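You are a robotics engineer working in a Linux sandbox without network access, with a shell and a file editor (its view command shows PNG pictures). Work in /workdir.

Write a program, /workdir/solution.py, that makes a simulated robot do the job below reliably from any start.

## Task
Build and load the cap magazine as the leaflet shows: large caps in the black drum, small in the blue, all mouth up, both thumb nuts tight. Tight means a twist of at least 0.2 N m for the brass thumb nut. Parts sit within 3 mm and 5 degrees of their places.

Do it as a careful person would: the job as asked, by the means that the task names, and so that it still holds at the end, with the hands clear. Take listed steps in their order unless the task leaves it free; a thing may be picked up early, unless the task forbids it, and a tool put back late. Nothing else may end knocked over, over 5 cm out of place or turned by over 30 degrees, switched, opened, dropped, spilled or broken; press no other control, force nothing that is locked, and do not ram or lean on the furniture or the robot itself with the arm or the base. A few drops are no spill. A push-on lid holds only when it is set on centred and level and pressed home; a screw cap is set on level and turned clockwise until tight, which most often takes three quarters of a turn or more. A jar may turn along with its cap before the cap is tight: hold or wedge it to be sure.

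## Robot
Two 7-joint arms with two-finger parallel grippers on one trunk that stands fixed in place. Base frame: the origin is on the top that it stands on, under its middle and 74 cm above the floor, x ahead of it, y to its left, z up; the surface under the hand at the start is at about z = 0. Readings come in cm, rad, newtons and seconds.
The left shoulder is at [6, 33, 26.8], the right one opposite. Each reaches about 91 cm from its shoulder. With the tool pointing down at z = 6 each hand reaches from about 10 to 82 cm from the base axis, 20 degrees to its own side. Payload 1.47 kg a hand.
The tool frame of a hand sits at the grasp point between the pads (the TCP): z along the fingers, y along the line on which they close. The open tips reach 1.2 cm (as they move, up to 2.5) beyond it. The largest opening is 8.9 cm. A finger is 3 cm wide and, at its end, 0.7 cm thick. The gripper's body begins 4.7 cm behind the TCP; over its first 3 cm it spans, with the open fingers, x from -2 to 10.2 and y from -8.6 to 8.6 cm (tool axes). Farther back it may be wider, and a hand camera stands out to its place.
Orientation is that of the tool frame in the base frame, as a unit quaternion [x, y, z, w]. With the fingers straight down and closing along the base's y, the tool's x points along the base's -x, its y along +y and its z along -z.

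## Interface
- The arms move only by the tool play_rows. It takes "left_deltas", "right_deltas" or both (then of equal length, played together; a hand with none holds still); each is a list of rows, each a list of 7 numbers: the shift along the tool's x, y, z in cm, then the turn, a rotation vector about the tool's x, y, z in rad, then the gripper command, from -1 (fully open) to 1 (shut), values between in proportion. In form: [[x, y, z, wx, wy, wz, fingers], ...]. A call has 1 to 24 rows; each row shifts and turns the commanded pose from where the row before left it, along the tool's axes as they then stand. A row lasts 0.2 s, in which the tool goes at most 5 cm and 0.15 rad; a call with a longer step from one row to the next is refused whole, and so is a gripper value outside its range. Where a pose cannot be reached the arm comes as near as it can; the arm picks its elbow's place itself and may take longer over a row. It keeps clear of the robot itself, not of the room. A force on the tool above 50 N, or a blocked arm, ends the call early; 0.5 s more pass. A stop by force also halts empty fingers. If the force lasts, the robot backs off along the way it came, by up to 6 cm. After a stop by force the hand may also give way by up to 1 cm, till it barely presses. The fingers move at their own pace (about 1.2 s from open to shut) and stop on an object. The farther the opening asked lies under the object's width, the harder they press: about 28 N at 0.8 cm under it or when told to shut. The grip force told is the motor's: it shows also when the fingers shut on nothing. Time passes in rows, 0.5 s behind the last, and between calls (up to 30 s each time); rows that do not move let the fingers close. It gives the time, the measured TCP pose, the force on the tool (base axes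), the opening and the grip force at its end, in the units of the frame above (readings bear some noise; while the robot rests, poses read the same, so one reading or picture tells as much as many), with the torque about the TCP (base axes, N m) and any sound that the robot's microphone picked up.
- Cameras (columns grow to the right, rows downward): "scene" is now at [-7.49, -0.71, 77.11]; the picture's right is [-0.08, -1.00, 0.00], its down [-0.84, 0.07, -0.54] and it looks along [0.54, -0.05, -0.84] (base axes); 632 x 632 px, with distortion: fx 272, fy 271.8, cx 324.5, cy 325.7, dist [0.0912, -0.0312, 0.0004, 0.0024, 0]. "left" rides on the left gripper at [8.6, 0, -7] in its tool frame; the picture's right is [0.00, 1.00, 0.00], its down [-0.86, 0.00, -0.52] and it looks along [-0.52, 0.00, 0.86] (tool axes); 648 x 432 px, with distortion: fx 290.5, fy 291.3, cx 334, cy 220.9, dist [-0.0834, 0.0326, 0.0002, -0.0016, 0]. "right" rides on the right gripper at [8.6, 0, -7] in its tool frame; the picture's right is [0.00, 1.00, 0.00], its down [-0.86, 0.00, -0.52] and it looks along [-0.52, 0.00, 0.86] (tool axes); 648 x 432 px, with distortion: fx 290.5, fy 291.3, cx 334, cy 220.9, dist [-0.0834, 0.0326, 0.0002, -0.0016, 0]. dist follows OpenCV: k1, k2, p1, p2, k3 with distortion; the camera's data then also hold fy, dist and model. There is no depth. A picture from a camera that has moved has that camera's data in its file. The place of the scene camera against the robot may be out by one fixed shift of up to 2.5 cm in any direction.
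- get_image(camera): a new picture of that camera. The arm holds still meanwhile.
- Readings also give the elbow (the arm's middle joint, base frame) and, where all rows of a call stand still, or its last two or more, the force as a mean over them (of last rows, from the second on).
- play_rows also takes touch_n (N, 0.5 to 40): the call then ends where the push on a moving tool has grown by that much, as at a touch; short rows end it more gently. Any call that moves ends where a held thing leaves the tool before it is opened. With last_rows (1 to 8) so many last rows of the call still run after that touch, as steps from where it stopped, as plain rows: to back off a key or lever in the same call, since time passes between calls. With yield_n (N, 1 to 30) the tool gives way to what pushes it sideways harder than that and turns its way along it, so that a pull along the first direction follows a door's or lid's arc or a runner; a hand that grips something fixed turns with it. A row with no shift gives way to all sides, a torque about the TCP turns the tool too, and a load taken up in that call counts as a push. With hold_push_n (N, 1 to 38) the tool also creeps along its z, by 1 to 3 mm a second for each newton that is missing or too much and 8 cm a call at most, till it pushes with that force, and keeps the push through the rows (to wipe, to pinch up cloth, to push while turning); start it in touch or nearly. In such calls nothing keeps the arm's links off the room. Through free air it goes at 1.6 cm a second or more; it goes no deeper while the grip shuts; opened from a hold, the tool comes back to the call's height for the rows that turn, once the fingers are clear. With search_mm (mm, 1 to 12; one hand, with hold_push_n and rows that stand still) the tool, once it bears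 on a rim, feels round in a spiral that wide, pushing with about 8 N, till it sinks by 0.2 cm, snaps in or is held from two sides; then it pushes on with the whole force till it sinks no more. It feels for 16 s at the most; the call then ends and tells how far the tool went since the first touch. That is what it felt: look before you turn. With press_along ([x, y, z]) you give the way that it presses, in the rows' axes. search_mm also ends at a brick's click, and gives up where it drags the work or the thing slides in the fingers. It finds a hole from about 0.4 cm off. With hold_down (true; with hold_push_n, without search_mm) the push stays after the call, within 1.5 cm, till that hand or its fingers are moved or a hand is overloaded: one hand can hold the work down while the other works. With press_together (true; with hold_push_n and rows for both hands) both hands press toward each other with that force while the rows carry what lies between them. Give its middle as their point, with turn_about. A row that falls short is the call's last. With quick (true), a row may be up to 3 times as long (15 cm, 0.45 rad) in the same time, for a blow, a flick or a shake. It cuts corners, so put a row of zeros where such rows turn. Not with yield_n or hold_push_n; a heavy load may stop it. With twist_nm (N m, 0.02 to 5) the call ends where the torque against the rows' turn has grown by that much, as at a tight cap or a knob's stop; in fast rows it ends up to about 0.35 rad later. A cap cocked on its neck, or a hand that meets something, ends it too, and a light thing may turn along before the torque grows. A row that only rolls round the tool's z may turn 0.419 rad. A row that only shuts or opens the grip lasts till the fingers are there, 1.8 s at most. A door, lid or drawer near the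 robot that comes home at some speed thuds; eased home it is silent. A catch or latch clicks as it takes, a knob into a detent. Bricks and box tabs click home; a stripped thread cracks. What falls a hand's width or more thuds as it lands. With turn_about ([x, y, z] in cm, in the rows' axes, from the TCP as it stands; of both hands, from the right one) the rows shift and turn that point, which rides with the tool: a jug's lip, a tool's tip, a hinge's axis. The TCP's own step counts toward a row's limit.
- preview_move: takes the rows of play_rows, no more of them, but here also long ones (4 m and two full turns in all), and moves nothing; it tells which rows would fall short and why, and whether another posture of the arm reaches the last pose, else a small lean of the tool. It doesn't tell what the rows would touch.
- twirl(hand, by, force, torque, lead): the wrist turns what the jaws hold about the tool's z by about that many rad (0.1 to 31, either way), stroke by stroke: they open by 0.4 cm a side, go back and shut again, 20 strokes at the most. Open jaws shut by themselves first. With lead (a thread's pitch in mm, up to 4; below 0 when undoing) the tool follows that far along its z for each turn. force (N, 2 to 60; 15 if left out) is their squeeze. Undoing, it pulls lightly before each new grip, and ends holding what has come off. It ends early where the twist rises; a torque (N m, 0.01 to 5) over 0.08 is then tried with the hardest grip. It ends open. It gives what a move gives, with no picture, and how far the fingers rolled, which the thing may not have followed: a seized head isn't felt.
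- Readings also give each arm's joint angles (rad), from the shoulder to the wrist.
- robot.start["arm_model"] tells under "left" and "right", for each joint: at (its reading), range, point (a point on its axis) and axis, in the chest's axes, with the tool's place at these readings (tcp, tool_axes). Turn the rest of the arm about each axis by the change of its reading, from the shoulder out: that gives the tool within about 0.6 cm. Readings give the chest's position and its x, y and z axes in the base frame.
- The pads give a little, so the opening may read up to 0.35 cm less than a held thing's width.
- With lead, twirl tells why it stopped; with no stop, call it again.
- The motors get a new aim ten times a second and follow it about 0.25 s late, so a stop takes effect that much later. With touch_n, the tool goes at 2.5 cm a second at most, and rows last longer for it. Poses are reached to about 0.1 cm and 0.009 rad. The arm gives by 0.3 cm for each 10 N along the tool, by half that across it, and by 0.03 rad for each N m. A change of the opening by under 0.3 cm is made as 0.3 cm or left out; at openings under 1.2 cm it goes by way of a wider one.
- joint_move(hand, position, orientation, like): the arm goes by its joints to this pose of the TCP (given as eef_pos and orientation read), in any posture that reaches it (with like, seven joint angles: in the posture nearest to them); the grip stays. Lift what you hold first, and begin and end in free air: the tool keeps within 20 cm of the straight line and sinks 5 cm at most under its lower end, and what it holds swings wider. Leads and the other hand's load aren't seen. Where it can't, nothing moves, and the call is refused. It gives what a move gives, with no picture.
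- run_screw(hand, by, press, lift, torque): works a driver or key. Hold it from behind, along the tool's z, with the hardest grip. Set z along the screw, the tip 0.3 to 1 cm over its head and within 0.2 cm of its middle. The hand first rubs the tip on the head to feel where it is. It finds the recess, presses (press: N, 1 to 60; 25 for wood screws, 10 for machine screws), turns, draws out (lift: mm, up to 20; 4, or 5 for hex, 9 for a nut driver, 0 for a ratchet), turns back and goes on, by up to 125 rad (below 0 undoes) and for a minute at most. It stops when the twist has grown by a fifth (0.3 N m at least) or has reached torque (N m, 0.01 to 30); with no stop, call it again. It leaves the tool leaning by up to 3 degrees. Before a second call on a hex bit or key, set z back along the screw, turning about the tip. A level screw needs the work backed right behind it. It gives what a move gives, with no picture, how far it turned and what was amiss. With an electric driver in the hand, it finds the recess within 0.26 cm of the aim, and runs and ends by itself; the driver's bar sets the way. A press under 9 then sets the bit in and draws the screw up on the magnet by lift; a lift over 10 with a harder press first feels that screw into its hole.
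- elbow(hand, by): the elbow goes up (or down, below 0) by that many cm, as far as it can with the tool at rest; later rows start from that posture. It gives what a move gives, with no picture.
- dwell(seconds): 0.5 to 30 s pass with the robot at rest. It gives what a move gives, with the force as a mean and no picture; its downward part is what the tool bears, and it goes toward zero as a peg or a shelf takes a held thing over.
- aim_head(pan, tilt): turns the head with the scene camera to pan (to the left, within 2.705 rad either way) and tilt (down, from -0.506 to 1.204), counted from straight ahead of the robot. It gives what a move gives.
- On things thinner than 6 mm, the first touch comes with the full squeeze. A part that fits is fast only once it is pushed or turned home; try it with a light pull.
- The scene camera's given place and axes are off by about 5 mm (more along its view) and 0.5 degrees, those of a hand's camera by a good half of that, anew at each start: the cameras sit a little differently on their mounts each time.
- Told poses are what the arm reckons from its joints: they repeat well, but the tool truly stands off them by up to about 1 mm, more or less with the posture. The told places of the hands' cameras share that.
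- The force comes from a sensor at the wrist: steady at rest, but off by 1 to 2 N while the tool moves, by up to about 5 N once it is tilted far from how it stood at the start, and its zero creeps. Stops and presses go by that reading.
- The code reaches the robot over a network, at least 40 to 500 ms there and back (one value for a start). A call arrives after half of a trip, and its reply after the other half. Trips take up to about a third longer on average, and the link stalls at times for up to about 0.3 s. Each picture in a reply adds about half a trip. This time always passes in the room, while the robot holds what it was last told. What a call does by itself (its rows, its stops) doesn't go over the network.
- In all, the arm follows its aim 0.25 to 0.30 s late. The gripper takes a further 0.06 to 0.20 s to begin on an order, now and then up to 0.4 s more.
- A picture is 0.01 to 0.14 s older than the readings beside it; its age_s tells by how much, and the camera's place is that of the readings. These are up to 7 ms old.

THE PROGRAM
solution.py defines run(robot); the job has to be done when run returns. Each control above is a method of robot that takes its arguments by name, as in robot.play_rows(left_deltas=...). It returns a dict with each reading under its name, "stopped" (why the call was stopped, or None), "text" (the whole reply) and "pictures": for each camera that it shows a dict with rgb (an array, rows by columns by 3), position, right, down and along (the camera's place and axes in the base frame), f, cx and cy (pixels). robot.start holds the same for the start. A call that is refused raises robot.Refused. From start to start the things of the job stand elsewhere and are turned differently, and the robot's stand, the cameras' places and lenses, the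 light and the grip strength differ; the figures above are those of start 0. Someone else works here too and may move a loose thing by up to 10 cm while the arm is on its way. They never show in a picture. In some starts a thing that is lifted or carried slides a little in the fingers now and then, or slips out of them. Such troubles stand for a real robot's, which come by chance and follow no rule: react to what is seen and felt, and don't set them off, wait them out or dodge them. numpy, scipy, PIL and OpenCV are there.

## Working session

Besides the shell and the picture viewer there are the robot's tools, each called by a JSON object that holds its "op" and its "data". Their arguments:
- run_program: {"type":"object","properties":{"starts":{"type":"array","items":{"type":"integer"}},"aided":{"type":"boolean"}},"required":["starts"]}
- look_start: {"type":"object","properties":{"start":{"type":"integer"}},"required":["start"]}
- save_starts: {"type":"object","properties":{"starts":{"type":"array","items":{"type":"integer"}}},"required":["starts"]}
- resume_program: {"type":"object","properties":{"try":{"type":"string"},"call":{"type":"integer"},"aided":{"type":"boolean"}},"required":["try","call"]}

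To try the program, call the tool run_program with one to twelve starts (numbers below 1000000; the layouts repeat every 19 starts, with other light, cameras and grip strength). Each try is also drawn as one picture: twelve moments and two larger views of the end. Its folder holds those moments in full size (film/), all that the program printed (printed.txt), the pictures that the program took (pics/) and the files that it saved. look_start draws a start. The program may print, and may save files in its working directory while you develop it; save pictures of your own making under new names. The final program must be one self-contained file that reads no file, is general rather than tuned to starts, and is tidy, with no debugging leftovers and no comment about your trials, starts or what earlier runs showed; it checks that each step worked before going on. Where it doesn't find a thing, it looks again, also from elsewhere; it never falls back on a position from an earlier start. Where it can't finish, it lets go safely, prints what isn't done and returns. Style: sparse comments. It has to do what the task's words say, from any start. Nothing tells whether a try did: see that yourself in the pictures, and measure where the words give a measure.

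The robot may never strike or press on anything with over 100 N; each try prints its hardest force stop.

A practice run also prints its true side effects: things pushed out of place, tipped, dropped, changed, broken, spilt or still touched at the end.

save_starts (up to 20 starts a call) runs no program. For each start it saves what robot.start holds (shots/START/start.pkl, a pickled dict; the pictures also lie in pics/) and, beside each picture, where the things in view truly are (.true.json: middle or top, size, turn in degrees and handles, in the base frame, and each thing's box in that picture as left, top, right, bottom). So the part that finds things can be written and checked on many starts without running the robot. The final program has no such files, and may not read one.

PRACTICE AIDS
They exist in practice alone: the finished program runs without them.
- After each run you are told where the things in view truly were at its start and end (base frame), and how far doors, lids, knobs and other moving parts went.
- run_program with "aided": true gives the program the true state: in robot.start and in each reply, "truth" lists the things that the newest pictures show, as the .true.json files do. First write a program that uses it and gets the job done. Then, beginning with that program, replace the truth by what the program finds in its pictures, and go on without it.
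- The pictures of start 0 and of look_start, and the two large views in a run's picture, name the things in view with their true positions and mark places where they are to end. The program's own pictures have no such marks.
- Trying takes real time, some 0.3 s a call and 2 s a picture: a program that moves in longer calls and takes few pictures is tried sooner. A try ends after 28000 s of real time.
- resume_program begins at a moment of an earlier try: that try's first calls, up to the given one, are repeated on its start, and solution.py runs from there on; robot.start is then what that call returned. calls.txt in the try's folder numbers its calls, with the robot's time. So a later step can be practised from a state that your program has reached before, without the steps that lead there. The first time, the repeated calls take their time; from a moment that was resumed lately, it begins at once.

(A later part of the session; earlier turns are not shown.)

View /workdir/tmp/slips.png

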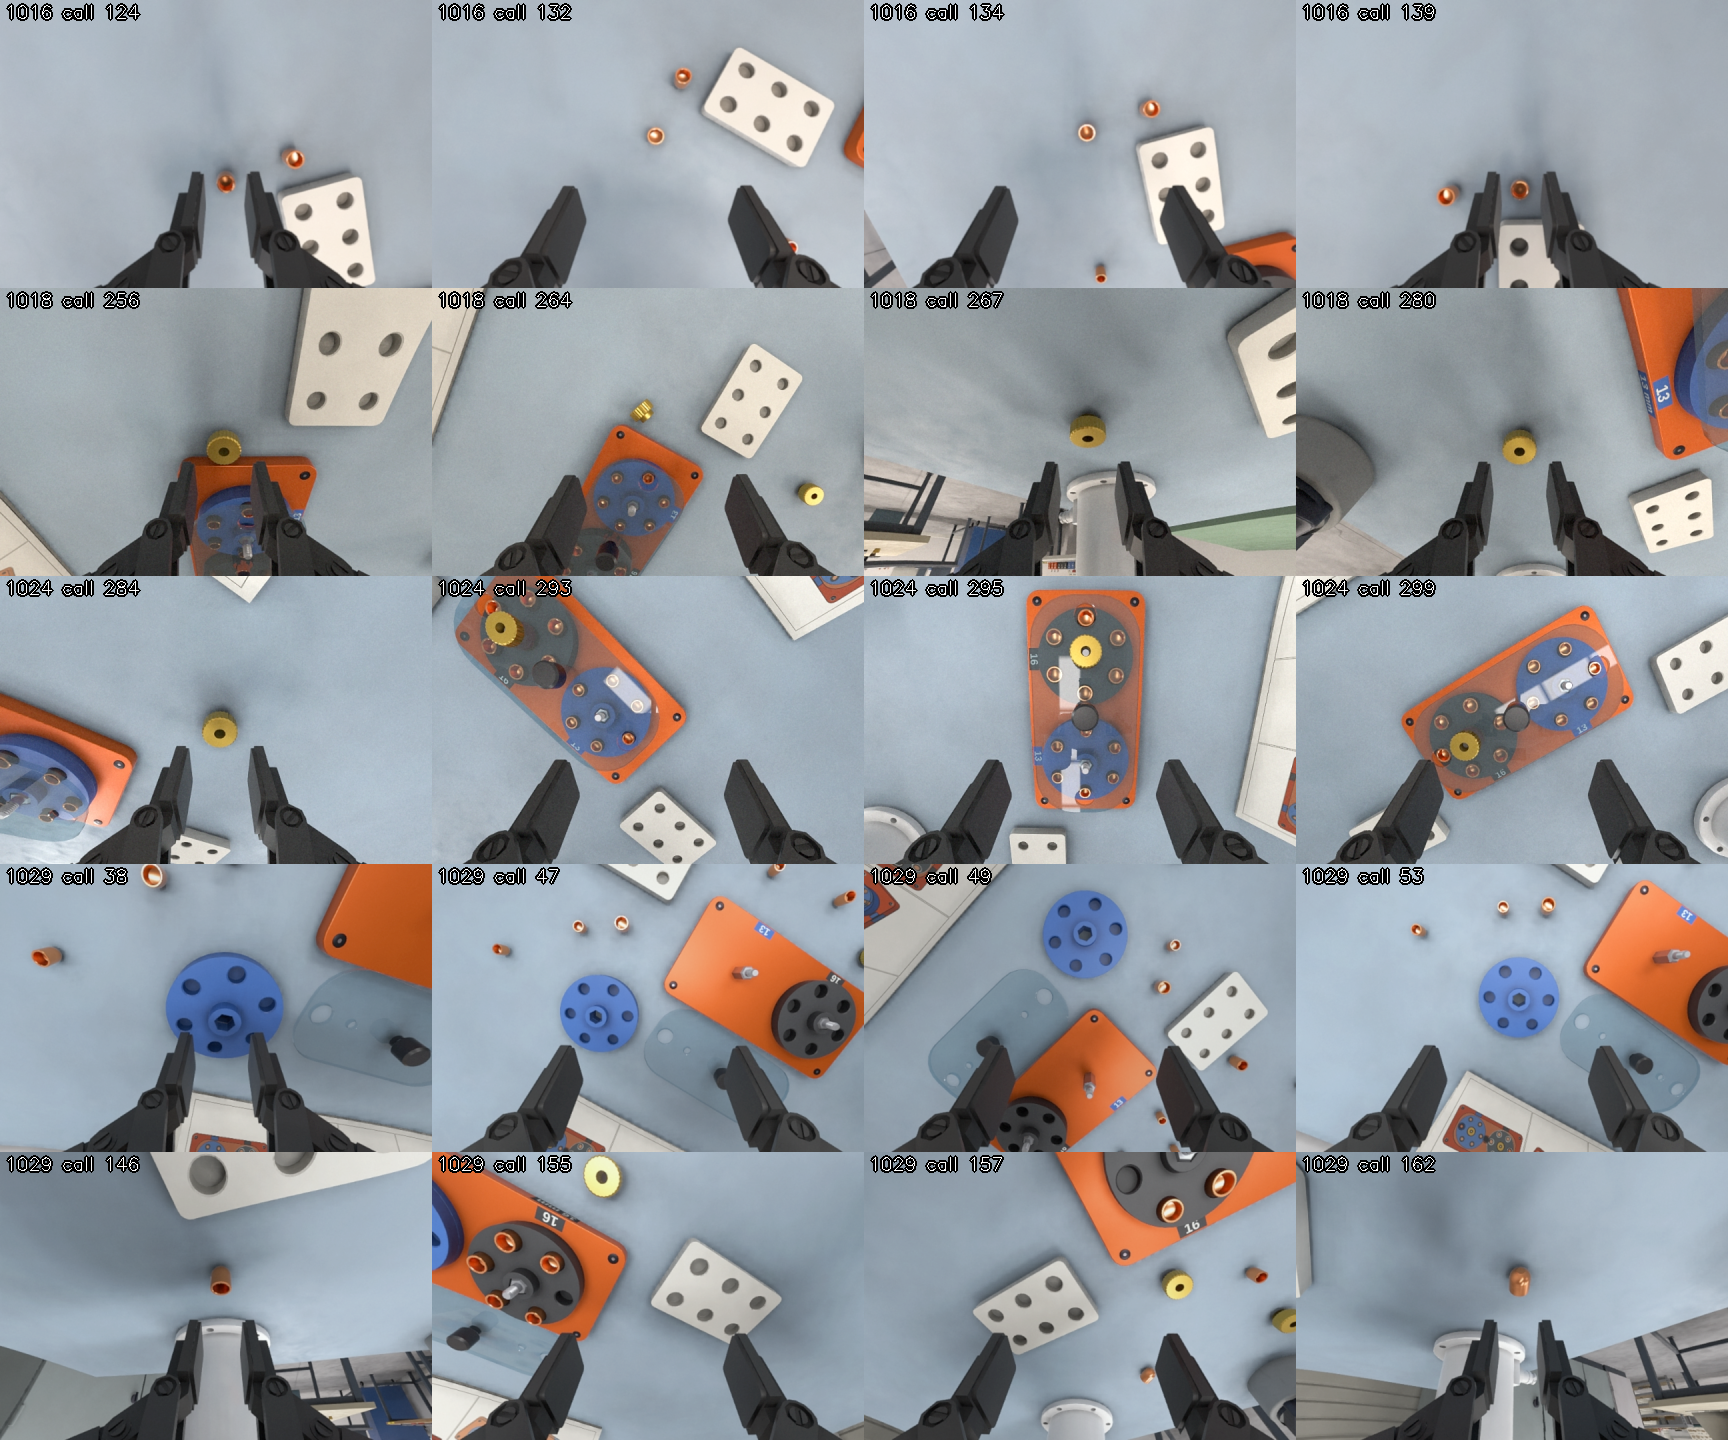

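```bash
cd /workdir && md5sum solution.py runs/041_start1012/solution.py runs/042_start1030/solution.py && grep -nE "open\(['\"]|truth|pickle|imwrite|np\.load|np\.save" solution.py; grep -n "^import\|^from\|print(" solution.py
```

```text
50c079da83079007a987c63d77b618fb  solution.py
50c079da83079007a987c63d77b618fb  runs/041_start1012/solution.py
50c079da83079007a987c63d77b618fb  runs/042_start1030/solution.py
2:import itertools
3:from collections import Counter
4:from contextlib import contextmanager
5:from dataclasses import dataclass
6:from functools import cached_property, partial
8:import cv2
9:import numpy as np
10:from scipy.optimize import least_squares
11:from scipy.spatial.transform import Rotation
353:    def footprint(self, blob, height):
389:        pose, short, long = view.footprint(blob, BASE_TOP)
2007:            print("The magazine is built and loaded, and both thumb nuts are tight.")
2009:            print(f"Not done: {'; '.join(faults) or 'nothing is mounted'}.")
2011:            print(f"On the way, {count} x: {trouble}")
```

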